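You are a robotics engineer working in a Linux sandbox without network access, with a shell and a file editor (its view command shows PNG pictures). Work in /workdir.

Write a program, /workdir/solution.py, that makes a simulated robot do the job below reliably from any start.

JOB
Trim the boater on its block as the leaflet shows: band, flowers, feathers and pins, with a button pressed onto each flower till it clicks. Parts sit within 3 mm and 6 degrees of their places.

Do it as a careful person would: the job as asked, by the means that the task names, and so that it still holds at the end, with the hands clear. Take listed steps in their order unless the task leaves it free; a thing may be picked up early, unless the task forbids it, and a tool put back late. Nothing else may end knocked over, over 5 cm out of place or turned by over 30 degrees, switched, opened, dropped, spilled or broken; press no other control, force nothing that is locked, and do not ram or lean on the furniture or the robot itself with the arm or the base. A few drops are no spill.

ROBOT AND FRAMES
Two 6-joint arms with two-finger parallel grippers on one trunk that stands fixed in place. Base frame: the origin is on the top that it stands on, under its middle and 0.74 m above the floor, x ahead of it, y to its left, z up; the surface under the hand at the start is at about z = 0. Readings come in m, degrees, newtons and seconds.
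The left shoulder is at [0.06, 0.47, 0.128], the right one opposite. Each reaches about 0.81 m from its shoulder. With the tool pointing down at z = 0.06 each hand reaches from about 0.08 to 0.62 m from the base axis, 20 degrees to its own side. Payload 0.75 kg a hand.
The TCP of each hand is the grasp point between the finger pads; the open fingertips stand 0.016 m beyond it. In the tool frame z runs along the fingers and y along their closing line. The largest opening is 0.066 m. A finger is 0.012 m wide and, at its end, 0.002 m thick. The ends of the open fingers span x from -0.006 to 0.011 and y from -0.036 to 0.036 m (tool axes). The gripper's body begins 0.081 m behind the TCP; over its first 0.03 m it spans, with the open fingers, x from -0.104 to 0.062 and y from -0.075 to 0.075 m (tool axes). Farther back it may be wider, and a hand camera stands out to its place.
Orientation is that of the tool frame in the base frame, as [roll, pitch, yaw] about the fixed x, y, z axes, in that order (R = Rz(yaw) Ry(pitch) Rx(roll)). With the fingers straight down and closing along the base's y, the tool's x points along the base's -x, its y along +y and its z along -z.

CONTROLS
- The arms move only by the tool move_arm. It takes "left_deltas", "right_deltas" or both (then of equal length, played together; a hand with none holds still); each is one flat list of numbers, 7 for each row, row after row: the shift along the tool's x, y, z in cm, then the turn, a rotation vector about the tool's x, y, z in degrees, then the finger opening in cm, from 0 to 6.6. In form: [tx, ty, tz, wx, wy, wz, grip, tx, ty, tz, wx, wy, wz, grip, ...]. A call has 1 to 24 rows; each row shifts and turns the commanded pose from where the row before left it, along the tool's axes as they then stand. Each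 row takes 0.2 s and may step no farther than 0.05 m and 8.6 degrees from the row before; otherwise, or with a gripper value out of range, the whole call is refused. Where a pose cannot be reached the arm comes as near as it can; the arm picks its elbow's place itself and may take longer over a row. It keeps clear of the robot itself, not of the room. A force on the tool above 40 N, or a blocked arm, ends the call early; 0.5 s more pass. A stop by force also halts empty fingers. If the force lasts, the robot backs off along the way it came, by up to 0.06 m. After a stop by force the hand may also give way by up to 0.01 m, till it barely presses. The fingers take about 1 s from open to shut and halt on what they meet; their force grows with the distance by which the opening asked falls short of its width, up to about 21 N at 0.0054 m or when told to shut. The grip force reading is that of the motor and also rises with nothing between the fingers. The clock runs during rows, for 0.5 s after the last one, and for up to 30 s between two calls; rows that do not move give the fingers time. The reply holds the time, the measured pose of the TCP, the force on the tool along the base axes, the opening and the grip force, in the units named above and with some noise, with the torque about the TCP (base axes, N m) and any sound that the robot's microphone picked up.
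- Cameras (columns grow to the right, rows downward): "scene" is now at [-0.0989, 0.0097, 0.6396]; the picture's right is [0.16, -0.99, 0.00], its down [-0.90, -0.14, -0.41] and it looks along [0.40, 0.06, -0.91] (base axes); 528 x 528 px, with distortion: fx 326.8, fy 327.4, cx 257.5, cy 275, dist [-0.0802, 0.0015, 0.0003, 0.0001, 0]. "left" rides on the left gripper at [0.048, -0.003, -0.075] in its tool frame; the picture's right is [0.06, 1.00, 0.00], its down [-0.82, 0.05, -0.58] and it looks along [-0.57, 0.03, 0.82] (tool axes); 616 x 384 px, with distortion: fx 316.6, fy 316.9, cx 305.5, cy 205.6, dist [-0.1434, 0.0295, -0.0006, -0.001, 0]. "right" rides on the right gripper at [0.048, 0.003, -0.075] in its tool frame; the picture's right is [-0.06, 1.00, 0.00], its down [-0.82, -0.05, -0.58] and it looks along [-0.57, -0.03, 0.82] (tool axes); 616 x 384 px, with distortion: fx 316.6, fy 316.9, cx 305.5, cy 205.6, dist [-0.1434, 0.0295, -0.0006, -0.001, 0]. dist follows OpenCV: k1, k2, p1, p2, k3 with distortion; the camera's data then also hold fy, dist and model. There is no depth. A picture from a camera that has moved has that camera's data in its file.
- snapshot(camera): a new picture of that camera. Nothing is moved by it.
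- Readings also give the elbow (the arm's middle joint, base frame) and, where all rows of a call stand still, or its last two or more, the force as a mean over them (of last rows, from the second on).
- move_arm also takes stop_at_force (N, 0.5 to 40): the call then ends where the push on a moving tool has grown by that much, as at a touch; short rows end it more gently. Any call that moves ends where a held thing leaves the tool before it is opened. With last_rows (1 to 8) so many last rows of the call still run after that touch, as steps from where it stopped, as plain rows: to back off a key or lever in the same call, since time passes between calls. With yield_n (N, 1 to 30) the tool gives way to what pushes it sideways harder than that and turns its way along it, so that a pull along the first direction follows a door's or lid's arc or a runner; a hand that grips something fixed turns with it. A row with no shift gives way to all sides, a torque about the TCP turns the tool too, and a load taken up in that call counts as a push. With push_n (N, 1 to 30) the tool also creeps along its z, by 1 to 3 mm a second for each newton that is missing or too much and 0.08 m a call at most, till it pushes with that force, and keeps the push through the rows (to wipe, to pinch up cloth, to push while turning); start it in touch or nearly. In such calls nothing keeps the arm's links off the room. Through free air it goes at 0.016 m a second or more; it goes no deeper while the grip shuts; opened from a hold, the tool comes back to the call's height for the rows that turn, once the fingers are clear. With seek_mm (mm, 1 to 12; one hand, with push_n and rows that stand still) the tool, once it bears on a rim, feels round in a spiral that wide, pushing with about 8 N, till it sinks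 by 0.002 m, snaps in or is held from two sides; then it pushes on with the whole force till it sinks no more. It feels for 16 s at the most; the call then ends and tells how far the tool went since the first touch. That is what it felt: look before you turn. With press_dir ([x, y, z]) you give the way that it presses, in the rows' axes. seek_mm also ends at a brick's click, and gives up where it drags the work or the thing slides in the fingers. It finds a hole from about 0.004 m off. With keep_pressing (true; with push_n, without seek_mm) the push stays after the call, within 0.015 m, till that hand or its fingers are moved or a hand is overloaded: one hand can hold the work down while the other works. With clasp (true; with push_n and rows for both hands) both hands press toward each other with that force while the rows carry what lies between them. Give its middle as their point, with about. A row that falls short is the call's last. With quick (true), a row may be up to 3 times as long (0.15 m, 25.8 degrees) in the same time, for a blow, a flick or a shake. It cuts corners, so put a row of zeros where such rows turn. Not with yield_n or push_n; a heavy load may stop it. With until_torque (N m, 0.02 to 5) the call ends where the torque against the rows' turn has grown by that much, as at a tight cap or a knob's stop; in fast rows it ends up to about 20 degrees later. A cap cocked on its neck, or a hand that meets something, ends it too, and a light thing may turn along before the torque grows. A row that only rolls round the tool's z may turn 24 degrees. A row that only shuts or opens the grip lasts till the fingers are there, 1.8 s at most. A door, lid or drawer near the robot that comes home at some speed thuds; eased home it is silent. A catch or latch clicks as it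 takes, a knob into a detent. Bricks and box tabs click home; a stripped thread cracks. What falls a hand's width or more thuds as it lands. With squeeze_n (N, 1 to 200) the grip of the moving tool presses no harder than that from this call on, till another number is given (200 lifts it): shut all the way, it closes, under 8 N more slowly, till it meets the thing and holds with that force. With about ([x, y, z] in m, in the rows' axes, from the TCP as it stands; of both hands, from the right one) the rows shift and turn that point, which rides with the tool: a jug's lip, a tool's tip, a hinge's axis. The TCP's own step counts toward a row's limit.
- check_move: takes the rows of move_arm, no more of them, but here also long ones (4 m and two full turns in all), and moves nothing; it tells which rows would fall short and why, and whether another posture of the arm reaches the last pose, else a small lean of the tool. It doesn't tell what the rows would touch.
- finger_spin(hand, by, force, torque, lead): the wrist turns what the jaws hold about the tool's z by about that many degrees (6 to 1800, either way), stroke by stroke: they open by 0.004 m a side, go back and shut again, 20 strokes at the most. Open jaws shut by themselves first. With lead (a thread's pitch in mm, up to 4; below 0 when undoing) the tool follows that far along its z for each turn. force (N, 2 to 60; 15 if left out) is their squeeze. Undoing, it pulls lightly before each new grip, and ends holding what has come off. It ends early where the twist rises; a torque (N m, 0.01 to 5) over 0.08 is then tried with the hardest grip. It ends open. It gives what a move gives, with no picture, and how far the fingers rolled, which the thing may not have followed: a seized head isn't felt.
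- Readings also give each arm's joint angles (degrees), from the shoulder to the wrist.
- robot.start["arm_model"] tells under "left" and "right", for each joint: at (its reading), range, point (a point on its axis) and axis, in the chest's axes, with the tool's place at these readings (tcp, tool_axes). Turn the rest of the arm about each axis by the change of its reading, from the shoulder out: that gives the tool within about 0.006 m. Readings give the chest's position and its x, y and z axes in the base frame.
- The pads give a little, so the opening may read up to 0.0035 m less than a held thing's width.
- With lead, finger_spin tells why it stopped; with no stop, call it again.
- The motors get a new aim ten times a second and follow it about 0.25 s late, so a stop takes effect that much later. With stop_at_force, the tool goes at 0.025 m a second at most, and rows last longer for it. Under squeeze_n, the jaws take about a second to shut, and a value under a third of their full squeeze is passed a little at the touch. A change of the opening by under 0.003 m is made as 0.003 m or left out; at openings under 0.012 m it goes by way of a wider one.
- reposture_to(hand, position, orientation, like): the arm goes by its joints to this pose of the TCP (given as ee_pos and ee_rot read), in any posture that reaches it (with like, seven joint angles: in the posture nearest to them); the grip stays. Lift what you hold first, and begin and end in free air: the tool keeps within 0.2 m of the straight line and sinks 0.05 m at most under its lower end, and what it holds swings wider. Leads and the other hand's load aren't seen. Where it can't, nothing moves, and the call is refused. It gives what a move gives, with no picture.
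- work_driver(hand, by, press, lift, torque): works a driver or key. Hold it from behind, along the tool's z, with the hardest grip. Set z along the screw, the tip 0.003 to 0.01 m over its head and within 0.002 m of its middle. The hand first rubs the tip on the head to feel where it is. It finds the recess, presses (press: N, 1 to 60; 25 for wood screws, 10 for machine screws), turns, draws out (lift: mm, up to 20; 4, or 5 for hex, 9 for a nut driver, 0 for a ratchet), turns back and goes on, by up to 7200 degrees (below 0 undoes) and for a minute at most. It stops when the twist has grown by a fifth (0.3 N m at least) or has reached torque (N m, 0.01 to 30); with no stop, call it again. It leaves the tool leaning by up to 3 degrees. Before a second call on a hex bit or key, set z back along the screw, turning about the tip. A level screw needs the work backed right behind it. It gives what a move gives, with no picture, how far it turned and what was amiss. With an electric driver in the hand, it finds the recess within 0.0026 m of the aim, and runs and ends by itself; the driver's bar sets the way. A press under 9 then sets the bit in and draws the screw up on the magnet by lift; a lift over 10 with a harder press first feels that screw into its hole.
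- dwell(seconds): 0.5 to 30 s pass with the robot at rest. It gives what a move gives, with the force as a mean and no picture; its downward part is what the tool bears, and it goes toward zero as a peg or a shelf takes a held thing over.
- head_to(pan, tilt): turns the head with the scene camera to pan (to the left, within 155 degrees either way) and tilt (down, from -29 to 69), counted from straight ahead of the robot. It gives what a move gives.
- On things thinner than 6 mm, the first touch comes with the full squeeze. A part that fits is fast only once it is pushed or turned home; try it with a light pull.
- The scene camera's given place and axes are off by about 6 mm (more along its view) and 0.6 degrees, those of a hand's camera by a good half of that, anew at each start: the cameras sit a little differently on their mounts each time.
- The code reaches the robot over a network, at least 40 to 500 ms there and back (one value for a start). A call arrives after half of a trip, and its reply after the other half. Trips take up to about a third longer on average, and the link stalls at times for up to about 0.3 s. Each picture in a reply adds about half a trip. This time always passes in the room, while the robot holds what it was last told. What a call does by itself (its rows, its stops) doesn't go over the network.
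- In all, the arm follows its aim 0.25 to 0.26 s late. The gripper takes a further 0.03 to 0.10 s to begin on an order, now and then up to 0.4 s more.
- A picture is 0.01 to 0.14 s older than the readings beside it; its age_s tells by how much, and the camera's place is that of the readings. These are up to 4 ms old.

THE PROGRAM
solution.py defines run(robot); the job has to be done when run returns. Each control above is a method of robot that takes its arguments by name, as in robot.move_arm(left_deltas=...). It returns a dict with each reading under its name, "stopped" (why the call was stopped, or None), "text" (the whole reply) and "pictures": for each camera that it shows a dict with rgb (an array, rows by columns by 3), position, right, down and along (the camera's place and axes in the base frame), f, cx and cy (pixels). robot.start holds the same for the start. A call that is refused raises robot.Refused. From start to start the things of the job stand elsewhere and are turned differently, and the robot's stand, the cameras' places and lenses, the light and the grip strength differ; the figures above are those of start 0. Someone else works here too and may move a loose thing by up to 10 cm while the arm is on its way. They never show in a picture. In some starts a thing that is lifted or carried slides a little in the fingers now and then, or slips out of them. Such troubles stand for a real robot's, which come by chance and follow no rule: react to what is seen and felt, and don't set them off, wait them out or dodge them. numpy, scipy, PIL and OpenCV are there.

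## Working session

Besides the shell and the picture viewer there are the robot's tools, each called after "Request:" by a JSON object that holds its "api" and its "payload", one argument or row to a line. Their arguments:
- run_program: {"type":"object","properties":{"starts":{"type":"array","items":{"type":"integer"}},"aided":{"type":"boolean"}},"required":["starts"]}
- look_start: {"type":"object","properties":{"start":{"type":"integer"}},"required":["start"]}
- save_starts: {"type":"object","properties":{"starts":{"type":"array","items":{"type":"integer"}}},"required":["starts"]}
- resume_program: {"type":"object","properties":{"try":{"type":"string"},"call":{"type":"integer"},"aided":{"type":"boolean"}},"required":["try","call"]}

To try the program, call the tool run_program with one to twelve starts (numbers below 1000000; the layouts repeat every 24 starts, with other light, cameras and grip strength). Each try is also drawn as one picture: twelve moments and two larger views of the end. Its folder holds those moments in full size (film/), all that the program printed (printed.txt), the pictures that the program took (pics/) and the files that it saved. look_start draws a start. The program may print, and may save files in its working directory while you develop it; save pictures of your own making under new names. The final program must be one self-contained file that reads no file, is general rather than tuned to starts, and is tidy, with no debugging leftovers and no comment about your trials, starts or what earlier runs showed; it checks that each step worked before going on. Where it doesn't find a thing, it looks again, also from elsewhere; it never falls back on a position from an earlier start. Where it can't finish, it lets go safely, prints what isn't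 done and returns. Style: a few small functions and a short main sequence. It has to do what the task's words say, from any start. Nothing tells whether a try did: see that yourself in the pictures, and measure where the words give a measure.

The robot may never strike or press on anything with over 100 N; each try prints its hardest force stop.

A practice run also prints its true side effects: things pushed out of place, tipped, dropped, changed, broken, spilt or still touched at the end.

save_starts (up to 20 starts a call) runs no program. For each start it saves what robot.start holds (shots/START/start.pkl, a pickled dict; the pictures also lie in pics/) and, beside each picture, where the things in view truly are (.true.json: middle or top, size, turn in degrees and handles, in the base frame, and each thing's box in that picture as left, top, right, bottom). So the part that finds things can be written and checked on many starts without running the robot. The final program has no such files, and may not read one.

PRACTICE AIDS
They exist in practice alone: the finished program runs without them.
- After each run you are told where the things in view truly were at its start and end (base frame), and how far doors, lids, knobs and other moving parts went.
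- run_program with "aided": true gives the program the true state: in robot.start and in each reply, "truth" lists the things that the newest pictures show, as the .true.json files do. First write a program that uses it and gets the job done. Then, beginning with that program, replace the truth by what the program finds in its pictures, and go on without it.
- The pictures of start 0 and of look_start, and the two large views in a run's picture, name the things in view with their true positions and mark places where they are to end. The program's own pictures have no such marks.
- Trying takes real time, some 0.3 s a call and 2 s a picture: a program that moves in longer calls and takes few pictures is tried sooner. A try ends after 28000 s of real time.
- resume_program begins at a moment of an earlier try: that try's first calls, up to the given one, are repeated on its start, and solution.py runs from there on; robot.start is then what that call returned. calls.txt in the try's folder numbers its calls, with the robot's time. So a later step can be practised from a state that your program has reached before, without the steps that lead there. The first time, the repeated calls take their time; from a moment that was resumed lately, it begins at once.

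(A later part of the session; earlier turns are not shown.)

```bash
cd /workdir && cat src/h_work.py
```

```text
# ---------------------------------------------------------------- looking

IN_HAND = np.array([1.5, 0.5, 1.5, 2, 4, 2])      # spread of a part's pose about the pads
SLIDE = np.array([5, 0.5, 5, 2, 10, 2])           # what it may slide on the way
SIGHT = PADS @ turn('y', -28)                     # its z is the camera's line of sight to the pads


def survey(cell, view):
    """Search a view for whatever is not located. The head's view renews what lies on the table."""
    search, hat, holder = Survey(cell, view), cell['hat'], cell['holder']
    loose = [t for t in cell.things.values() if isinstance(t, Part) and t.kind.search and not t.carrier]
    if view.camera is None:
        for thing in [part for part in loose if not part.known] + [holder]:
            thing.forget()
        if not hat.located() or cell.see(view, hat) < 0.5:
            hat.forget()
    for thing, find in ((hat, search.hat), (holder, search.holder)):
        if not thing.located():
            find(thing)
    if hat.located():
        for easel in [t for t in cell.things.values() if t.shape is EASEL and cell.room is None]:
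            search.easel(easel)
        for part in loose:
            if not part.located():
                part.kind.search(search, part)
        if view.camera is None:
            cell.room = search.room()


def all_views(cell):
    """Views of the table: from the head, then from the hands, round the hat and farther out."""
    for pan in (0, 35, -35, 0):
        yield cell.snapshot(pan)
    for radius, tilt in ((130, 30), (280, 0)) if cell['hat'].located() else ():
        for angle in (180, 240, 290, 340, 120, 70, 20):
            point = place(cell['hat'].pose() @ turn('z', angle) @ shift(radius))
            try:
                yield view_from(cell.arms, point, 260, angle + 180, tilt)
            except Trouble:
                continue


def find(thing):
    for view in all_views(thing.cell):
        survey(thing.cell, view)
        if isinstance(thing, Part) and thing.lost is not None and (0 < thing.troubles < 5 or not thing.located()):
            trace(view, thing)
        if thing.located():
            return
    raise Trouble(f'the {thing.name} is not to be seen')


def align(arm, view, least):
    """Learn an arm's errors from its camera's view of its own fingertips and of the bare hat; say if that
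    worked. The brim fits from any side, so the pegs are sought over all likely turns about its axis."""
    def share(doubt, least):
        belief.mean = start + doubt * lever / np.sqrt(slope @ lever)
        return cell.see(view, hat, least)

    cell, belief, hat = arm.cell, arm.belief, arm.cell['hat']
    covers, view.covers = view.covers, []
    fit(belief, view, finger_shape(arm.width), arm.pose, 0.6)
    view.covers, slope = covers, belief.slope(lambda: inv(view.pose()) @ hat.pose())[1][5]
    start, lever = belief.mean, belief.cov @ slope
    if share(max(np.arange(-3.5, 3.6, 0.7), key=lambda doubt: share(doubt, 2) - abs(doubt) / 100), least) < least:
        belief.mean = start
    return belief.mean is not start


def calibrate(arm):
    """Look at the hat from one side after another till three views have fitted. The fingertips are surest
    to be found when they are close together."""
    middle, fitted = place(arm.cell['hat'].pose()) + (0, 0, 35), 0
    for yaw, tilt, distance, opening, least in ((-50, 15, 300, 26, 0.85), (10, 10, 270, 50, 0.85),
                                                (-100, 30, 250, 66, 0.85), (-50, 15, 300, 66, 0.75),
                                                (10, 15, 300, 66, 0.6), (-80, 30, 280, 66, 0.6)):
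        fitted += align(arm, view_from([arm], middle, distance, yaw * SIDE[arm.side], tilt, opening), least)
        if fitted == 3:
            return


def see_hat(view, part):
    """Find the hat by its brim and bare pegs, then by the other parts on it, the plainest first."""
    cell, hat = part.cell, part.cell['hat']
    hat.shape = hat_shape(peg for colour, peg in PEGS.items() if cell[f'{colour} flower'].carrier is not hat)
    marks = [t for t in cell.things.values() if t.carrier is hat and t is not part and t.kind.period]
    marks.sort(key=lambda t: (t is cell['band'], norm(view.project([place(t.pose())]) - view.size * (0.5, 0.3))))
    return max(cell.see(view, thing, 0.55) for thing in [hat] + marks)


def take_bearings(arm, part):
    """A picture, in which the hat and the other parts on it are found; say how well they showed."""
    view = arm.snapshot()
    return view, see_hat(view, part)


def glance(arm, part, least=0.45):
    """Refine the belief with a picture of a part; say if it showed."""
    return arm.cell.see(take_bearings(arm, part)[0], part, least) >= least


def check_hold(arm, part):
    """See how a part sits in the fingers, as it may have slid; say if the hat showed too."""
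    if not holds(arm, part.grip):
        raise Trouble(f'the {part.name} has slipped')
    if part.grip.lean or part.kind.tip and not part.grip.sets:
        return False
    belief, (view, bearings) = part.belief, take_bearings(arm, part)
    view.pose = lambda: arm.pose() @ SIGHT @ from_step(belief['illusion']) @ inv(SIGHT) @ arm.mount()

    def refit(sigma, keep, least):
        belief.fade('illusion', (0, 0, part.kind.illusion, 5 * part.slim, 5 * part.slim, 0))
        before = belief.mean.copy(), belief.cov.copy()
        belief.fade(part.name, part.spread(sigma), keep)
        share = arm.cell.see(view, part, least)
        if share < least:
            belief.mean, belief.cov = before
        return share

    share = refit(IN_HAND, 0.7, 0.7)
    clearly = max(0.6, share + 0.15)
    if share < 0.7 and not (part.grip.sets and refit(SLIDE, 0, clearly) >= clearly):
        refit(IN_HAND, 0.7, 0.45)
    return bearings > 0.4


def check_colour(view, flower):
    """Sunlight bleaches the pale flowers, so from the head one may have been taken for another."""
    search, top = Survey(flower.cell, view), apply(flower.pose(), FLOWER_FACE)
    shares = {flower.cell[f'{colour} flower']: search.share(search.like(colour, 0), top) for colour in PEGS}
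    other = max(shares, key=shares.get)
    if shares[other] > 2 * shares[flower] + 0.1 and not other.carrier:
        other.put(flower.pose(), standing(3, 3))
        other.known = True
        raise Gone(flower)


def neighbours(part, distance):
    """The other loose parts within that distance."""
    return [t for t in part.cell.things.values() if isinstance(t, Part) and t is not part and t.located()
            and not t.carrier and norm(place(t.pose() - part.pose())) < distance]


def first_look(arm, part):
    """Make sure of a part, and of what stands close by it, before reaching for it. In the holder it
    may be hidden by its neighbour, which then shows that nothing has moved."""
    cell, view = arm.cell, arm.snapshot()
    see_hat(view, part)
    if part.carrier is cell['holder']:
        cell.see(view, part.carrier, 0.55)
        row = [t for t in cell.things.values() if t.carrier is part.carrier and t.kind is part.kind]
        share = max(cell.see(view, t) for t in row[::-1])
    elif not part.stands():
        share = cell.see(view, part)
    else:
        yaws = {360: (-12, -6, 0, 6, 12), 60: (0, 20, 40), 0: (0,)}[part.kind.period]
        share = cell.match(view, part, part.pose() @ turn('z', yaws), standing(5, 20 / len(yaws)))
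    if share < 0.5:
        raise Gone(part)
    if part.kind is KINDS['flower'] and part.stands():
        check_colour(view, part)
    for other in neighbours(part, 90):
        cell.see(view, other, 0.6)


def at_rest(view, part, least):
    """Find a part near where it was let go; say if it showed. Flowers and feathers may have spun, and
    a feather may lean to its curved side."""
    T, seat, shares = part.spot if part.carrier is part.seat else part.local(), part.carrier, []
    spins = turn('z', sorted(range(-180, 180, 20), key=abs))
    guesses = (np.vstack(T @ spins[:, None] @ turn('x', (0, -4.3))) if part.kind is KINDS['feather'] else
               T @ turn('z', range(-24, 30, 12)) if part.kind is KINDS['flower'] else [T])
    for guess in guesses:
        part.rest(guess, seat)
        shares.append(part.cell.see(view, part, 2) - len(shares) / 500)
    part.rest(guesses[np.argmax(shares)], seat)
    return part.cell.see(view, part, least) >= least


def views_of(part, arms):
    """Close views of a part, from one side after another. A feather's twist shows best from high
    above its outer face."""
    cell, middle = part.cell, apply(part.pose(), part.cloud).mean(0) if not part.carrier else place(part.pose())
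    inward = np.degrees(np.arctan2(*(place(cell['hat'].pose()) - middle)[1::-1]))
    (yaw, tilt, distance), eyes = (-40, 30, 270) if part is cell['band'] else (inward / 4, 30, 190), []
    if part.kind is KINDS['feather'] and part.carrier is part.seat:
        middle, yaw, tilt = part.mark(part.goal()), heading(part.goal()) + 90, 15
    nudged(cell)
    for aside in (0, 50, -50):
        view = view_from(arms, middle, distance, yaw + aside, tilt, shunned=eyes)
        eyes.append(place(view.pose()))
        see_hat(view, part)
        yield view


def examine(part):
    """Find out from three sides how a part lies that has gone astray."""
    views, arms, T = [part.cell.snapshot()] if part.shape is BAND else [], list(part.cell.arms), part.pose()
    for view in views_of(part, arms):
        view.pose, arms[:] = view.pose().copy, [view.camera]
        views.append(view)
    part.forget()
    share, found = identify(views, part, T)
    part.put(found, part.spread(np.array([2, 2, 2, 3, 3, 3])))
    if share < 0.55:
        part.put(T, SLIDE)
        raise Gone(part)
    if part.stands():
        part.put(shift(*found[:2, 3]) @ turn('z', heading(found)), standing(2, 3))
    part.seen = True


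def inspect(part):
    """Make sure of a part on the hat or in the holder."""
    cell = part.cell
    for view in views_of(part, cell.arms):
        if part.carrier is cell['holder']:
            cell.match(view, part.carrier, part.carrier.pose() @ turn('z', (0, -4, 4)), standing(5, 3))
        part.seen = at_rest(view, part, part.kind.proof if part.carrier is part.seat else 0.6)
        if part.seen:
            return
    raise Gone(part)


class Gone(Trouble):
    """A part is not where it was believed to be."""

    def __init__(self, part):
        super().__init__(f'the {part.name} is not where it was')
        holder = part.cell['holder']
        part.cell.doubts.append(part.mark(part.pose()))
        if part.carrier is part.seat or part.troubles > 1:
            part.stray()
        (holder if part.carrier is holder and part.troubles < 3 else part).forget()


# ---------------------------------------------------------------- handling

def holds(arm, grip):
    return 0.45 * grip.width < arm.width + 1 < grip.width + 5


def back_off(arm, way=STANDOFF):
    arm.line(arm.pose() @ shift(0, 0, -10), 4, rest=0, push=0)
    arm.line(arm.pose() @ shift(0, 0, 10 - way), 15)


def close_on(arm, part, grip, tool, pose=None):
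    """From the standoff, bring the fingers round a part, or round another pose of it, and shut them."""
    def target(back=0):
        return (pose or part.pose)() @ tool @ shift(0, 0, -back)

    arm.line(target(24), 12)
    if not glance(arm, part, 0.35) and not pose:
        back_off(arm)
        raise Gone(part)
    there = arm.descend(target(), within=0.8, along=target()[:3, 2]) < 4
    if there:
        arm.grip(0, squeeze_n=grip.squeeze)
    if not (there and holds(arm, grip)):
        arm.grip(grip.opening)
        back_off(arm)
        raise Trouble(f'the fingers missed the {part.name}')
    held = inv(arm.pose()) @ target() @ inv(grip.tool)
    held[1, 3] -= (held @ grip.tool @ PADS)[1, 3]
    part.grip, part.fumbled = grip, False
    part.put(held, part.spread(IN_HAND), arm, PADS)


def pick(part):
    """Take a part up. A button that overlaps another one has been counted twice."""
    rest, seen = onward(part, ways_to_set(part)), None
    for _ in range(3):
        for double in neighbours(part, 15.5) if part.base else ():
            double.forget()
        _, arm, grip, tool = choose_grip(part, rest)
        standoff = part.pose() @ tool @ shift(0, 0, -STANDOFF)
        if arm is seen and norm(to_step(inv(arm.pose()) @ standoff)) < 25:
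            break
        arm.other().park()
        arm.opening = grip.opening
        arm.travel(standoff)
        first_look(arm, part)
        seen = arm
    arm.opening, seated = grip.opening, part.carrier
    close_on(arm, part, grip, tool)
    if seated:
        arm.line(shift(0, 0, part.kind.entry + 5) @ arm.pose(), 4, push=0)
        arm.line(shift(0, 0, 30) @ arm.pose())
    else:
        back_off(arm)
    check_hold(arm, part)


def lower(arm, part, goal, entry, drop):
    """Bring a held part to `drop` above goal(); it slips into something for the last `entry` millimetres.
    If it lands on the rim, it is lifted and tried a little aside."""
    def tool(height, aside=(0, 0)):
        T = shift(0, 0, height) @ goal() @ inv(part.local())
        sight = turn('z', heading(T @ SIGHT @ turn('y', -90)))
        return shift(*sight[:2, :2] @ aside) @ T

    def reach(height, within, stride=6, patience=20):
        tip = apply(part.local(), [(0, 0, part.kind.tip)])[0]
        left = arm.descend(tool(height, aside), tip, within, 2 if height > drop else 1.2, stride, patience=patience)
        if height < entry:
            nudged(part.cell)
        look(height)
        return left < 4

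    def look(height):
        if not check_hold(arm, part) and height > entry > 0:
            find(part.cell['hat'])
            raise Trouble('the hat was not where it was believed')

    arm.other().park()
    arm.travel(tool(entry + 35))
    nudged(part.cell)
    look(entry + 35)
    stages = [height for height in (22, 8) if drop + 3 < height < entry - 10] + [drop]
    for *aside, patience in part.kind.tries:
        reach(entry + 11, 2, 12)
        arrived = reach(entry + 4, 0.5) and all(reach(height, 1.2, 6, patience) for height in stages)
        off = place(part.pose() - goal())
        if not entry or arrived and off[2] < drop + 3.5 and (norm(off[:2]) < 4 or part.kind.tip):
            return
        arm.line(shift(0, 0, max(tool(entry + 18)[2, 3] - arm.pose()[2, 3], 5)) @ arm.pose(), 4, push=0)
        check_hold(arm, part)
    part.fumbled = not part.kind.tip
    raise Trouble(f'the {part.name} does not go home')


def nudged(cell):
    """Allow for what a touch may move the hat and its band."""
    cell.belief.loosen('hat', (0.7, 0.7, 0.1, 0.1, 0.1, 1))
    cell.belief.loosen('band', (0.7, 0.7, 0, 0, 0, 1))


def let_go(arm, part, T, seat):
    """Ease the fingers off a part that should now come to the pose T on its seat, and check it."""
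    if part.grip.squeeze > 4:
        arm.grip(0, squeeze_n=2)
    arm.grip(min(part.grip.opening, arm.width + 12))
    part.rest(T, seat)
    part.settings, part.seen = part.settings + (seat is part.seat), False
    nudged(part.cell)
    back_off(arm, 60)
    if part.kind is not KINDS['feather']:
        part.seen = at_rest(take_bearings(arm, part)[0], part, 0.5)


def straighten(part):
    """Line up a part that is twisted or leans in its place. A pinch where it should be does that,
    but a flower is taken as it lies and turned on its peg."""
    flower = part.kind is KINDS['flower']
    start = part.pose if flower else part.goal
    ways = ways_to_hold(part, np.array([[start()], [part.goal()]]), 1, part.cell.arms, part.kind.rights)
    _, arm, grip, tool = cheapest(ways, f'straighten the {part.name}')
    arm.other().park()
    arm.opening = grip.opening
    arm.travel(start() @ tool @ shift(0, 0, -STANDOFF))
    glance(arm, part)
    close_on(arm, part, grip, tool, start)
    if flower:
        for _ in range(2):
            check_hold(arm, part)
            arm.line(part.goal() @ tool @ inv(part.local() @ grip.tool), 2, push=0)
    elif grip.sets:
        arm.line(shift(0, 0, 2) @ arm.pose(), 2, push=0)
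        check_hold(arm, part)
        arm.descend(part.goal() @ inv(part.local()), place(part.local()), 0.5, 1.5)
    let_go(arm, part, part.spot, part.seat)


def hand_over(giver, part):
    giver.other().park()
    _, taker, grip, meeting = choose_meeting(giver, part)
    giver.travel(meeting @ inv(part.local()))
    check_hold(giver, part)
    taker.opening = grip.opening + 25
    taker.travel(part.pose() @ grip.tool @ shift(0, 0, -STANDOFF))
    if not glance(taker, part):
        part.belief.loosen(part.name, np.maximum(SLIDE, 4))
        if not glance(taker, part):
            raise Trouble(f'the {taker.side} hand does not see the {part.name}')
    taker.opening = grip.opening
    close_on(taker, part, grip, grip.tool)
    giver.grip(giver.width + 20)
    back_off(giver)


def set_down(arm, part):
    spot = choose_relay(arm, part)
    lower(arm, part, lambda: spot, 0, 1.5)
    let_go(arm, part, spot, None)
    part.seen &= not part.grip.lean


def deliver(part):
    """Put a held part in its place, or pass it on toward a better grip."""
    arm, settings = part.holder(), ways_to_set(part)
    way, best = next((way, best) for way, best in zip(settings, onward(part, settings))
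                     if way.arm is arm and way.grip is part.grip)
    if way.cost <= min(best.cost + 2, HOPELESS) and not part.fumbled:
        spot = part.spot @ way.tool @ inv(part.grip.tool)
        aim = spot @ turn('z', -part.kind.twist)
        lower(arm, part, lambda: part.seat.pose() @ aim, part.kind.entry, part.kind.drop)
        let_go(arm, part, spot, part.seat)
    elif part.kind.tip and not part.grip.lean:
        hand_over(arm, part)
    else:
        set_down(arm, part)


def press(button):
    """Give a button short pushes with the shut fingertips, each harder than the last, till it clicks."""
    cell, choices = button.cell, []
    tips = shift(3, 0, 16)
    tilts = np.repeat((0, 12, 24), 12)
    tools = np.array([hand_pose((0, 0, BUTTON_TOP), 30 * k, tilt) @ inv(tips) for k, tilt in enumerate(tilts)])
    for arm in cell.arms:
        poses = np.array([shift(0, 0, height) @ button.goal() @ tools for height in (0, 40)])
        costs = strain(arm, poses, 0, cell.bodies(*cell.arms, button)).max(0) + tilts / 8
        choices.append(Choice(costs.min(), arm, None, tools[costs.argmin()]))
    _, arm, _, tool = cheapest(choices, f'press the {button.name}')
    arm.other().park()
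    arm.opening = 0
    arm.travel(shift(0, 0, 30) @ button.goal() @ tool)
    arm.grip(0, squeeze_n=200)
    glance(arm, button)
    arm.descend(shift(0, 0, 3) @ button.goal() @ tool, place(tips))
    start, clicks = arm.aim(button.goal() @ tool), cell.clicks
    for force in (24, 30, 37):
        arm.follow([start] * 5, push=(10, force, force, force, 0), rest=0)
        if cell.clicks > clicks:
            break
    arm.line(shift(0, 0, 40) @ arm.pose(), 5, push=0)
    nudged(cell)
    if cell.clicks == clicks:
        raise Trouble(f'the {button.name} did not click')


# ---------------------------------------------------------------- the job

def recover(part):
    """After a trouble: note if a part was lost, trust it no more unseen, and get the hands clear."""
    arm = part.holder()
    if arm:
        arm.grip(0, squeeze_n=part.grip.squeeze)
    if arm and not holds(arm, part.grip):
        part.stray()
        if norm(place(part.pose() - part.goal())) < 70:
            part.rest(part.spot, part.seat)
        else:
            part.forget()
    elif part.located() and not part.carrier:
        if part.troubles > 1:
            part.cell.doubts += [part.mark(part.pose())] * (part.lost is None or part.troubles > 3)
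            part.stray()
        part.forget()
    part.seen = False
    for arm in part.cell.arms:
        if arm.pose()[2, 3] < 150:
            arm.line(shift(0, 0, min(170 - arm.pose()[2, 3], 90)) @ arm.pose(), 6, push=0)


def next_step(part, clicked):
    """What brings a part nearer to being attached, or None if it is."""
    if not part.cell['hat'].located():
        return lambda part: find(part.cell['hat'])
    if part.holder():
        return deliver
    if clicked:
        return None
    if not part.located():
        return find
    if not part.seen and (part.carrier or part.lost is not None):
        return inspect if part.carrier else examine
    if not part.sits():
        return straighten if part.kind.rights and part.sits(10, 45) else pick
    return press if part.base else None


def attach(part):
    """Bring a part to its place from wherever it is; say whether that worked."""
    clicks, failed, part.seen = part.cell.clicks, False, False
    for attempt in range(40):
        try:
            if failed:
                recover(part)
            if part.base and (failed or not attempt) and not part.holder() and not attach(part.base):
                break
            step, failed = next_step(part, part.base and part.cell.clicks > clicks), False
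            if step is None:
                return True
            step(part)
        except (Trouble, part.cell.robot.Refused) as trouble:
            print(f'{trouble}; trying again')
            part.troubles, failed = part.troubles + 1, True
            if part.troubles > 7:
                break
    return False


def trim(todo, last):
    """Attach the parts in their order, and go over the last ones again till none needs a hand.
    What stays in `todo` is not done."""
    for _ in range(5):
        settings = [part.settings for part in last]
        while todo and attach(todo[0]):
            todo.pop(0)
        if todo or settings == [part.settings for part in last]:
            return
        todo += last


def withdraw(arm):
    """Leave what a hand still holds on the table, and get the hand clear."""
    with suppress(Trouble, arm.cell.robot.Refused):
        if arm.load():
            set_down(arm, arm.load())
    with suppress(Trouble, arm.cell.robot.Refused):
        arm.opening = arm.opening if arm.load() else 66
        arm.park()


def run(robot):
    cell = Cell(robot)
    first, last = leaflet(cell)
    todo = first + last
    try:
        find(cell['hat'])
        for arm in cell.arms[::-1]:
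            calibrate(arm)
        survey(cell, cell.snapshot())
        trim(todo, last)
    except (Trouble, robot.Refused) as trouble:
        print(trouble)
    for arm in cell.arms:
        withdraw(arm)
    undone = [part.name for part in todo] or ['a button has popped off'] * (cell.clicks < len(PEGS))
    print('Not done or not confirmed: ' + ', '.join(dict.fromkeys(undone)) if undone else 'The boater is trimmed.')
```

```bash
cd /workdir && cat dev/lg.sh; cat dev/t4.py; cat dev/ev1.py; ls runs/065_start550 | head; wc -l runs/065_start550/printed.txt runs/065_start553/printed.txt
```

```text
#!/bin/bash
# run from to [width]
awk -F'[][]' -v a=$2 -v b=$3 '$2>=a&&$2<=b' /workdir/runs/$1/log.txt | sed -E 's/ 0\.[0-4][0-9]\(0\.0\)/ ./g; s/ +/ /g; s/\[ /[/g; s/flower.s //' | cut -c1-${4:-190}
exec(open('/workdir/dev/lib.py').read())
def rundir(a): return sorted(glob.glob(f'/workdir/runs/*{a}'))[-1]
def getdump(run): return pickle.load(open(run+'/dump.pk','rb'))
def shot_view(s):
    pic=dict(rgb=cv2.imdecode(s['jpg'],1),f=s['focus'][0],fy=s['focus'][1],cx=s['middle'][0],cy=s['middle'][1],dist=s['dist'])
    return View(s['side'],pic,lambda:s['cam'],s['covers'])
def shots(run,ns,out='pics/a.png',cols=3,crop=None,k=1,marks=True):
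    D=getdump(run);ims=[]
    for s in D['shots']:
        if s['n'] not in ns: continue
        v=shot_view(s);im=big(v,k)
        for f in s['fits'] if marks else []: overlay(im,v,[Layer(*l) for l in f['shape']],v.pose()@f['after'],k,.8)
        if crop: im=im[crop[1]*k:crop[3]*k,crop[0]*k:crop[2]*k].copy()
        cv2.putText(im,str(s['n'])+' '+' '.join('%.2f'%f['share'] for f in s['fits']),(3,14),0,.5,(0,255,255),1);ims.append(im)
    mont(ims,out,cols)
if __name__=='__main__':
    run=rundir(sys.argv[1]);ns=[int(x) for x in sys.argv[2].split(',')]
    shots(run,ns,cols=int(sys.argv[3]) if len(sys.argv)>3 else 3,crop=eval(sys.argv[4]) if len(sys.argv)>4 else None,k=int(sys.argv[5]) if len(sys.argv)>5 else 1,marks=len(sys.argv)<7)
exec(open('/workdir/dev/pl.py').read().split("if __na"+"me__")[0])
run=rundir(sys.argv[1]);D=getdump(run);side=sys.argv[2]
for n,name,kw,out in D['log']:
    if int(sys.argv[3])<=n<=int(sys.argv[4]) and name!='snapshot':
        c=cell_at(run,n,D);a=[a for a in c.arms if a.side==side][0]
        hand,fore=a.points(a.q[None],a.width);near=[]
        for t in c.things.values():
            if t.located():
                g=gaps_to([(t.pose(),t.solids)],hand)[0];f=gaps_to([(t.pose(),t.solids)],fore).min()-35
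                if g.min()<15 or f<15: near.append('%s %.0f@%s arm %.0f'%(t.name[:12],g.min(),hand_points(a.width)[g.argmin()].round(),f))
        print(n,name,len(kw.get(side+'_deltas',[]))//7,place(a.pose()@shift(3,0,16)),'F',out[side+'_wrist_force'],'q',a.q.round(),out.get('heard',''),*near)
calls.txt
dump.pk
film
film.png
log.txt
pics
printed.txt
solution.py
  13 runs/065_start550/printed.txt
  11 runs/065_start553/printed.txt
  24 total
```

```bash
cd /workdir && cat runs/065_start550/printed.txt; echo; cat runs/065_start553/printed.txt; bash dev/lg.sh 065_start553 1 460 150 | grep -n -i -E "red|trouble|press|click" | head -90
```

```text
[268] the hat was not where it was believed; trying again
[354] the red flower's button does not go home; trying again
[618] the blue flower's button did not click; trying again
[652] the red flower is not where it was; trying again
[674] the right arm was stopped: stopped in row 5 (right hand): the held thing left the tool; the commanded pose is now the measured one; trying again
[698] the right arm was stopped: stopped in row 5 (right hand): the held thing left the tool; the commanded pose is now the measured one; trying again
[735] the right arm was stopped: stopped in row 4 (right hand): the held thing left the tool; the commanded pose is now the measured one; trying again
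[764] the left arm was stopped: stopped in row 4 (left hand): the held thing left the tool; the commanded pose is now the measured one; trying again
[805] the left arm was stopped: stopped in row 4 (left hand): the held thing left the tool; the commanded pose is now the measured one; trying again
[820] the right arm was stopped: a pose was out of reach; trying again
[830] the red flower is not where it was; trying again
[831] Not done or not confirmed: red flower, yellow flower, pink flower, blue flower, band, first pin, second pin, green feather, purple feather
[831] calls 831 pictures 190 time 2052.2 cpu 572 MB 718

[114] the yellow flower is not where it was; trying again
[446] the red flower is not where it was; trying again
[467] the right arm was stopped: stopped in row 4 (right hand): the held thing left the tool; the commanded pose is now the measured one; trying again
[501] the right arm was stopped: stopped in row 3 (right hand): the held thing left the tool; the commanded pose is now the measured one; trying again
[503] the right arm was stopped: stopped in row 6 (right hand): the held thing left the tool; the commanded pose is now the measured one; trying again
[529] the left arm was stopped: stopped in row 4 (left hand): the held thing left the tool; the commanded pose is now the measured one; trying again
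[548] the red flower is not where it was; trying again
[558] the red flower is not where it was; trying again
[570] the red flower is not where it was; trying again
[571] Not done or not confirmed: red flower, yellow flower, pink flower, blue flower, band, first pin, second pin, green feather, purple feather
[571] calls 571 pictures 136 time 1476.4 cpu 612 MB 241
1:[5] survey hath(294,-37) holh(373,259) eas0(629,252) eas1(436,-222) eas2(442,-709) banb(146,219) redf(108,-55) yelf(56,-256) pinf(396,-170) bluf(302,-
4:[24] survey hath(293,-37) holh(376,260) eas0(629,252) eas1(435,-222) eas2(440,-708) banb(145,220) redf(106,-55) yelf(55,-255) pinf(395,-170) bluf(301,
25:[71] GRIP red flower left 0 2.6
26:[75] colour red flower red 1.00 yellow 0.00 pink 0.08 blue 0.00
27:[75] first l . . 0.98(2.1) red flower [105.1 -55.8 0.1] yaw 45.7 tilt 0.0
28:[75] GRIP red flower left 0 2.7
29:[80] colour red flower red 1.00 yellow 0.00 pink 0.09 blue 0.00
30:[80] first l 1.00(1.7) 1.00(0.1) 1.00(1.4) red flower [106.3 -55.2 0.2] yaw 45.8 tilt 0.0
31:[80] GRIP red flower left 0 2.4
32:[82] glance l 1.00(0.5) 1.00(0.4) 1.00(0.7) red flower [106.2 -55. 0.3] yaw 45.8 tilt 0.0
35:[90] hold l 1.00(0.4) 1.00(0.1) 0.95(0.3) red flower [106.1 -53.9 63. ] yaw -73.8 tilt 0.6 | in hand [0.7 0. 0. -0.1 -0.9 0.6] w38.2
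36:[92] hold l 1.00(1.5) 0.67(0.4) 0.96(0.2) red flower [230.6 51.4 76.4] yaw -30.4 tilt 0.3 | in hand [0.7 0. 0. -0.2 -0.8 0.6] w38.2
38:[97] hold l 1.00(0.5) 0.70(0.2) 0.94(0.2) red flower [233.7 51.5 55.4] yaw -30.7 tilt 0.1 | in hand [0.7 0. 0.1 -0.2 -1.1 0.6] w38.2
40:[102] hold l 0.99(0.4) 0.69(0.2) 0.93(0.2) red flower [232.5 51.9 47.2] yaw -30.2 tilt 0.7 | in hand [0.7 0.1 0.1 -0.3 -1. 0.7] w38.2
42:[106] hold l 0.97(0.4) 0.74(0.4) 0.94(0.3) red flower [233.6 51.7 33.6] yaw -30.4 tilt 2.1 | in hand [0.5 -0. 0.1 -0.7 0.8 0.6] w38.8
43:[110] rest 0.99(0.5) 0.88(0.2) 0.96(1.1) red flower [233.7 52.2 25.5] yaw 30.3 tilt 0.8 off [-0. 0.2 1. -0.1 0.7 0.9]
47:[117] survey hath(293,-36) holh(381,261) eas0(628,252) eas1(434,-222) eas2(440,-708) yelf(-7,-241) pinf(394,-170) bluf(300,-291) redb(301,-218) yelb(2
49:[119] colour yellow flower red 0.00 yellow 0.99 pink 0.00 blue 0.00
75:[177] colour pink flower red 0.13 yellow 0.00 pink 0.94 blue 0.00
92:[213] colour blue flower red 0.00 yellow 0.00 pink 0.00 blue 1.00
108:[246] rest 1.00(1.0) 0.90(0.3) 0.95(0.6) 0.91(0.5) 0.91(1.1) 0.92(0.7) red flower [231.9 50.5 24.9] yaw 30.2 tilt 0.4 off [-0.3 -0.2 0.6 -0.6 -0.2 0.8
109:[246] inspected red flower True
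110:[246] GRIP red button right 0 4.5
111:[250] first r 1.00(1.3) 1.00(0.7) . . . 0.91(0.9) 0.93(1.6) . red button [300.7 -217.1 -0. ] yaw -0.1 tilt 0.0
112:[250] GRIP red button right 0 4.2
113:[252] glance r 1.00(0.2) . . . . 0.90(0.1) 0.95(0.4) red button [300.8 -217.2 -0. ] yaw -0.1 tilt 0.0
116:[261] hold r 1.00(0.3) 0.97(0.1) . . . 0.89(0.3) 0.96(0.5) red button [299. -217.6 71.2] yaw 60.1 tilt 0.9 | in hand [-0.2 0. 0.9 0.1 0.1 0. ] w16.2
117:[265] hold r 0.97(1.6) 0.94(0.7) 0.85(0.1) 0.83(0.4) . 0.82(0.9) 1.00(1.5) red button [233.8 49.1 70. ] yaw 134.6 tilt 1.5 | in hand [-0.2 0.1 0.9 0.1
119:[269] hold r 0.96(0.3) 0.85(0.2) 0.83(0.0) 0.91(0.3) . 0.75(0.1) 1.00(0.2) red button [233.7 51.4 55.4] yaw 134.2 tilt 0.6 | in hand [-0.4 0. 0.8 0.1 
121:[273] hold r 0.98(0.2) 0.82(0.1) 0.77(0.1) 0.75(0.1) . 0.78(0.0) 1.00(0.6) red button [233.4 51.8 49.6] yaw 134.2 tilt 0.8 | in hand [-0.4 0.2 0.8 0.1
123:[277] hold r 0.93(0.5) 0.83(0.3) 0.76(0.1) . . 0.90(0.2) 0.75(5.2) red button [232.5 51.9 38.6] yaw 134.2 tilt 0.6 | in hand [0.4 -0.1 1.3 0.1 0. 0. ]
125:[282] rest . . . 0.94(3.8) . 0.57(4.4) 0.88(4.7) red button [232. 54.1 37.5] yaw 30.3 tilt 0.5 off [3.3 2.2 0.8 0. 0. -0. ]
148:[329] pressed
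177:[388] pressed
201:[434] pressed
202:[438] rest 1.00(1.2) 0.89(2.2) 0.85(0.2) 0.92(0.5) 0.79(0.5) . red flower [233. 51.9 31.9] yaw 18.4 tilt 2.0 off [0. -0. 0. 0. 0. -12.]
203:[440] rest 1.00(0.5) 0.84(1.1) 0.96(0.3) . 0.87(0.2) . red flower [232.7 51.6 31.9] yaw 30.4 tilt 1.9 off [0. 0. 0. -0. 0. 0.]
204:[446] rest 1.00(1.3) 0.79(0.4) 0.91(0.1) . 0.96(0.3) . red flower [232.4 51.7 32.4] yaw 42.4 tilt 2.1 off [0. 0. 0. 0. -0. 12.]
205:[446] PRINT the red flower is not where it was; trying again
206:[449] survey hath(293,-35) holh(380,261) eas0(627,252) eas1(434,-221) eas2(440,-707) redf(243,-464)
208:[449] trace red flower [200.6 -69.7 55. ] yaw 42.4 tilt 2.1
211:[456] EXAMINED red flower [197.4 -71.3 30.3] yaw 29.9 tilt 0.2
212:[456] GRIP red flower right 0 5.5
213:[458] first r 1.00(0.2) 0.89(0.1) 0.93(0.2) 0.80(0.2) 0.91(0.1) 0.89(0.8) red flower [197.4 -71.3 31. ] yaw 30.6 tilt 1.7
214:[458] GRIP red flower right 0 2.8
215:[460] glance r 1.00(0.2) 0.86(0.2) 0.70(0.1) 0.86(0.2) 0.92(0.2) 0.88(0.2) red flower [197.4 -71.3 30.8] yaw 30.6 tilt 2.1
```

```bash
cd /workdir && cat src/f_parts.py
```

```text
# ---------------------------------------------------------------- parts and how to hold them

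# A grip is the tool's pose in the part's frame, where the part is `width` thick. Only a grip that
# `sets` is sure enough for putting the part in its place. From one that is too slanted, the part
# is let go on the table with a `lean`, to be taken anew. Pads that close on a flat side turn a part
# in its hole, so where room is short they may come askew by one of the `swivels`.
Grip = namedtuple('Grip', 'tool cost opening width squeeze sets lean swivels', defaults=[200, True, 0, (0,)])
# A patch is a part's most telling spot of colour; without a colour, it has that of the part's name.
Patch = namedtuple('Patch', 'colour middle radius')
# A part looks the same after each `period` of yaw (0 if it is round). Its `tip` meets its place when
# it is still `entry` above it. It is let go `drop` above it, as a part that is pressed on its seat
# jolts the hat; it settles with a `twist`, and may end `leeway` degrees off. In the hand, its distance
# from the camera may be mistaken by `illusion`. Each of its `tries` is an offset along and across the
# camera's sight, and how far the hand may be held back. `search` finds it on the table; `rights` are
# pinches that line it up, and in its place a share `proof` of its outline has to show. If it falls, it
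# may come to `tilt` so far, show its `back` and need one of its `rescues` as a grip.
Kind = namedtuple('Kind', 'shape solids grips patch period tip entry drop leeway twist illusion tries search rights '
                          'proof tilt back rescues', defaults=[0, 0, [(0, 0, 20)] * 2, None, (), 0.6, 180, None, []])
BUTTON_TRIES = [(0, 0, 2.6), (-1.1, 0, 2.6), (1.1, 0, 2.6), (0, 1.1, 2.6), (0, -1.1, 2.6), (0, 0, 20)]
SHAFT_TRIES = [(0, 0, 20), (0, 0, 20), (2.2, 0, 20), (-2.2, 0, 20)]


def pinch(point, yaw, tilt=0, roll=0, short=0):
    return hand_pose(point, yaw, tilt, roll) @ shift(0, 0, -short) @ inv(PADS)


def low_pinches(steepest, *jaws):
    """Grips on a flat thing, with the fingertips just off the ground. Those that lean most reach
    under the brim, but their camera sees too little of where the thing is to set it."""
    leans = (0, 0, 0), (15, 0, 0), (30, 0, 0), (42, 0, 0), (42, 0, 3), (15, 180, 0), (30, 180, 0)
    return [Grip(pinch((-short, 0, 1.5 + 7.8 * np.cos(np.radians(tilt - 40))), 0, tilt, roll),
                 (tilt / 30) ** 2 + roll / 180 + short / 2, *jaws, sets=roll or tilt <= steepest)
            for tilt, roll, short in leans]


def slanted_pinches(height, *jaws):
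    """Grips on a flat thing from its edge and from its back."""
    return [Grip(pinch((0, 0, height), 0, tilt, short=3.5), min(tilt / 35, 5.5) ** 2, *jaws, sets=False,
                 lean=tilt - (52 if tilt < 110 else 72)) for tilt in range(60, 221, 20)]


def side_pinches(height, yaws, *jaws):
    """Grips on a slender thing that lies flat."""
    return [Grip(pinch((0, 0, height), yaw, tilt, short=2.5), tilt / 15, *jaws, sets=tilt < 70, lean=90 * (tilt > 70))
            for yaw in yaws for tilt in (48, 58, 75, 90, 110)]


def wall_pinches(angle):
    """Grips on the band's wall, at that angle from its bow."""
    x, y = np.cos(np.radians(angle)), np.sin(np.radians(angle))
    normal = np.degrees(np.arctan2(y / 72.8, x / 83))
    return [Grip(pinch((83 * x, 72.8 * y, 14), normal + way), 2, 26, 3, sets=False) for way in (90, -90)]


TUBE_GRIPS = [Grip(pinch((-95, 0, 14), 0, tilt, roll), abs(tilt) / 12 + roll / 90, 64, 48, sets=not roll)
              for tilt in (-15, 0, 15, 30) for roll in (0, 180)]
WALL_GRIPS = [grip for angle in (50, 90, 130, 230, 270, 310) for grip in wall_pinches(angle)]
FLOWER_GRIPS = low_pinches(30, 54, 44.7, 3)
PEARL_GRIPS = [Grip(pinch((0, 0, 33), 0, tilt), tilt / 30, 28, 14.5) for tilt in (0, 12, 25)]
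VANE_GRIPS = [Grip(shift(0, 2.7, 68) @ turn('x', -4) @ pinch((0, 0, 0), yaw, tilt), 0, 24, 6.3, 10, False,
                   swivels=range(-36, 37, 12)) for yaw in (0, 180) for tilt in (15, 30, 45, 55)]
FERRULE_GRIPS = [Grip(pinch((0, 0, 12), yaw, tilt), 0, 22, 10, 4)
                 for yaw in (-120, -90, -60, 45, 90, 105, 120) for tilt in (50, 60)]
KINDS = {
    'band': Kind(BAND, solids(np.vstack([drum(85, 75, 0, BAND_TOP), oval(40, 35, 0)]), BOW, LUGS), TUBE_GRIPS + WALL_GRIPS,
                 Patch('navy', (0, 0, 13), 85), period=360, tip=0, entry=CROWN_TOP - BRIM_TOP, drop=2.5, leeway=0.8,
                 search=Survey.band, rights=TUBE_GRIPS[::2], tilt=45),
    'flower': Kind(FLOWER, solids(lathe((23, 0), (23, 5), (15, FLOWER_TOP))), FLOWER_GRIPS,
                   Patch(None, (0, 0, 5), 20), period=60, tip=0, entry=PEG_TOP - BRIM_TOP, drop=9, leeway=4, illusion=2,
                   search=Survey.flower, rights=FLOWER_GRIPS[:3], proof=0.56, back=FLOWER_BACK,
                   rescues=slanted_pinches(4, 54, 44.7, 3)),
    'button': Kind(BUTTON, solids(*BUTTON[0].pieces), low_pinches(15, 28, 18), Patch('gilt', (0, 0, 7), 8), period=0,
                   tip=0, entry=PEG_TOP - BRIM_TOP - FLOWER_TOP, drop=2, leeway=20, illusion=12, tries=BUTTON_TRIES,
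                   search=Survey.button, back=BUTTON_BACK, rescues=slanted_pinches(6, 28, 17)),
    'pin': Kind(PIN, solids(PEARL, lathe((4, 0), (3, 28)), SHAFT), PEARL_GRIPS, Patch('gilt', (0, 0, 13), 12), period=0,
                tip=-SHAFT_LENGTH, entry=SHAFT_LENGTH, drop=8, leeway=6, illusion=12, tries=SHAFT_TRIES,
                tilt=150, rescues=side_pinches(33, [0], 28, 14.5)),
    'feather': Kind(None, solids(FERRULE, np.vstack(VANE), SHAFT), VANE_GRIPS + FERRULE_GRIPS,
                    Patch(None, (0, 2.7, 62), 35), period=360, tip=-SHAFT_LENGTH, entry=SHAFT_LENGTH, drop=8, leeway=4.3,
                    twist=3, illusion=5, tries=SHAFT_TRIES, rights=VANE_GRIPS, proof=0.68, tilt=150,
                    rescues=side_pinches(12, range(0, 360, 30), 22, 10, 4))}


class Part(Thing):
    """A thing that belongs at the pose `spot` on its `seat`; a button also has a flower as its `base`."""

    def __init__(self, cell, name, seat, spot, base=None):
        self.kind = KINDS[name.split()[-1]]
        super().__init__(cell, name, self.kind.shape or PLUMES[name.split()[0]], self.kind.solids)
        self.seat, self.spot, self.grip, self.seen, self.troubles, self.settings = seat, spot, None, False, 0, 0
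        self.base, self.known, self.fumbled, self.slim = base, False, False, self.kind.tip != 0 or self.kind.period == 0
        self.colour = self.kind.patch.colour or name.split()[0]
        self.grips, self.turns, self.lost = self.kind.grips, turn('z', np.arange(0, 360, self.kind.period or 15)), None

    def stray(self):
        """Note that it may from now on lie anyhow, and so may any button that could be taken for it."""
        T = self.pose()
        for part in self.cell.things.values():
            if part is self or self.base and part.shape is self.shape:
                part.lost, part.seen, part.grips = T, False, self.kind.grips + self.kind.rescues

    def mark(self, T):
        """Where its patch is if it has the pose T."""
        return apply(T, [self.kind.patch.middle])[0]

    def stands(self):
        """Whether it stands upright on the table."""
        return not self.carrier and abs(self.pose()[2, 3]) < 3 and self.pose()[2, 2] > 0.998

    def goal(self):
        return self.seat.pose() @ self.spot

    def holder(self):
        return self.carrier if isinstance(self.carrier, Arm) else None

    def look(self, eye):
        """A feather's rib shows from one side only. Felt and feathers are squashed by the fingers."""
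        shape = self.kind.back if eye[2] < 0 and self.kind.back else self.shape
        shape = [layer for layer in shape if layer is not RIB or eye[1] < -0.25 * abs(eye[0])]
        if self.holder() and self.grip.squeeze < 200:
            return squashed(shape, self.local()[1, :3], np.clip(self.carrier.width / self.grip.width, 0.6, 1))
        return shape

    def spread(self, sigma):
        """A picture tells nothing of how a button is turned."""
        return sigma * np.where(np.arange(6) < 3, 1, 0.05 if self.kind is KINDS['button'] else 1)

    def rest(self, T, seat):
        """Believe it let go at T on a seat, or on the table. A peg leaves a flower little play."""
        play, lean = (0.4, 1.3) if seat and self.kind is KINDS['flower'] else (0.6 if seat and self.kind.tip else 1, 2.5)
        self.put(T, self.spread(np.array([play, play, 1, lean, lean, 10 if self.kind is KINDS['feather'] else 3])), seat)

    def sits(self, way=2.8, angle=None):
        """Whether its foot and its middle are in place, with a margin for what the cameras cannot tell.
        The more often it was set and the more it carries, the less another try is worth. A flower's lean
        is mostly an effect of its shadow, and its button presses it flat."""
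        if self.carrier is not self.seat:
            return False
        off = inv(self.goal()) @ self.pose()
        points = np.outer((0, 0.5), (0, 0, np.ptp(self.cloud[:, 2]) + 2 * self.kind.tip))
        yaw = wrap(heading(off), self.kind.period) if self.kind.period else 0
        lean = np.degrees(np.arccos(min(off[2, 2], 1)))
        turned = np.hypot(yaw, lean / 4 if self.kind is KINDS['flower'] else lean)
        grace = self.settings - 1 + sum(thing.carrier is self for thing in self.cell.things.values()) / 2
        return (norm(apply(off, points) - points, axis=1).max() < way + 0.1 * grace
                and turned < (angle or self.kind.leeway + 0.4 * grace))


def leaflet(cell):
    """The things of the job, and its parts in the order of the leaflet's steps: up to the buttons, and
    from there on. What later steps may disturb comes up again in the second half, to be checked."""
    hat = Thing(cell, 'hat', hat_shape(PEGS.values()), HAT_SOLIDS)
    holder = Thing(cell, 'holder', HOLDER, solids(HOLDER_BLOCK))
    for number in range(3):
        Thing(cell, f'easel {number}', EASEL, EASEL_SOLIDS)
    band = Part(cell, 'band', hat, shift(0, 0, BRIM_TOP) @ turn('z', -90))
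    flowers = [Part(cell, f'{colour} flower', hat, shift(*peg, BRIM_TOP) @ turn('z', 30)) for colour, peg in PEGS.items()]
    buttons = [Part(cell, f'{flower.name}\'s button', hat, flower.spot @ shift(0, 0, FLOWER_TOP + 1), flower)
               for flower in flowers]
    pins = [Part(cell, name, band, shift(*tube)) for name, tube in zip(('first pin', 'second pin'), PLAIN_TUBES)]
    feathers = [Part(cell, name, band, shift(*tube) @ turn('z', 90))
                for name, tube in zip(('green feather', 'purple feather'), BOW_TUBES[::-1])]
    for part in pins + feathers:
        part.put(shift(HOLES[part.name], 0, HOLDER_TOP), (1, 1, 0.3, 2, 2, 2), holder)
    return [band, *flowers, *buttons], [*flowers, band, *pins, *feathers]
```

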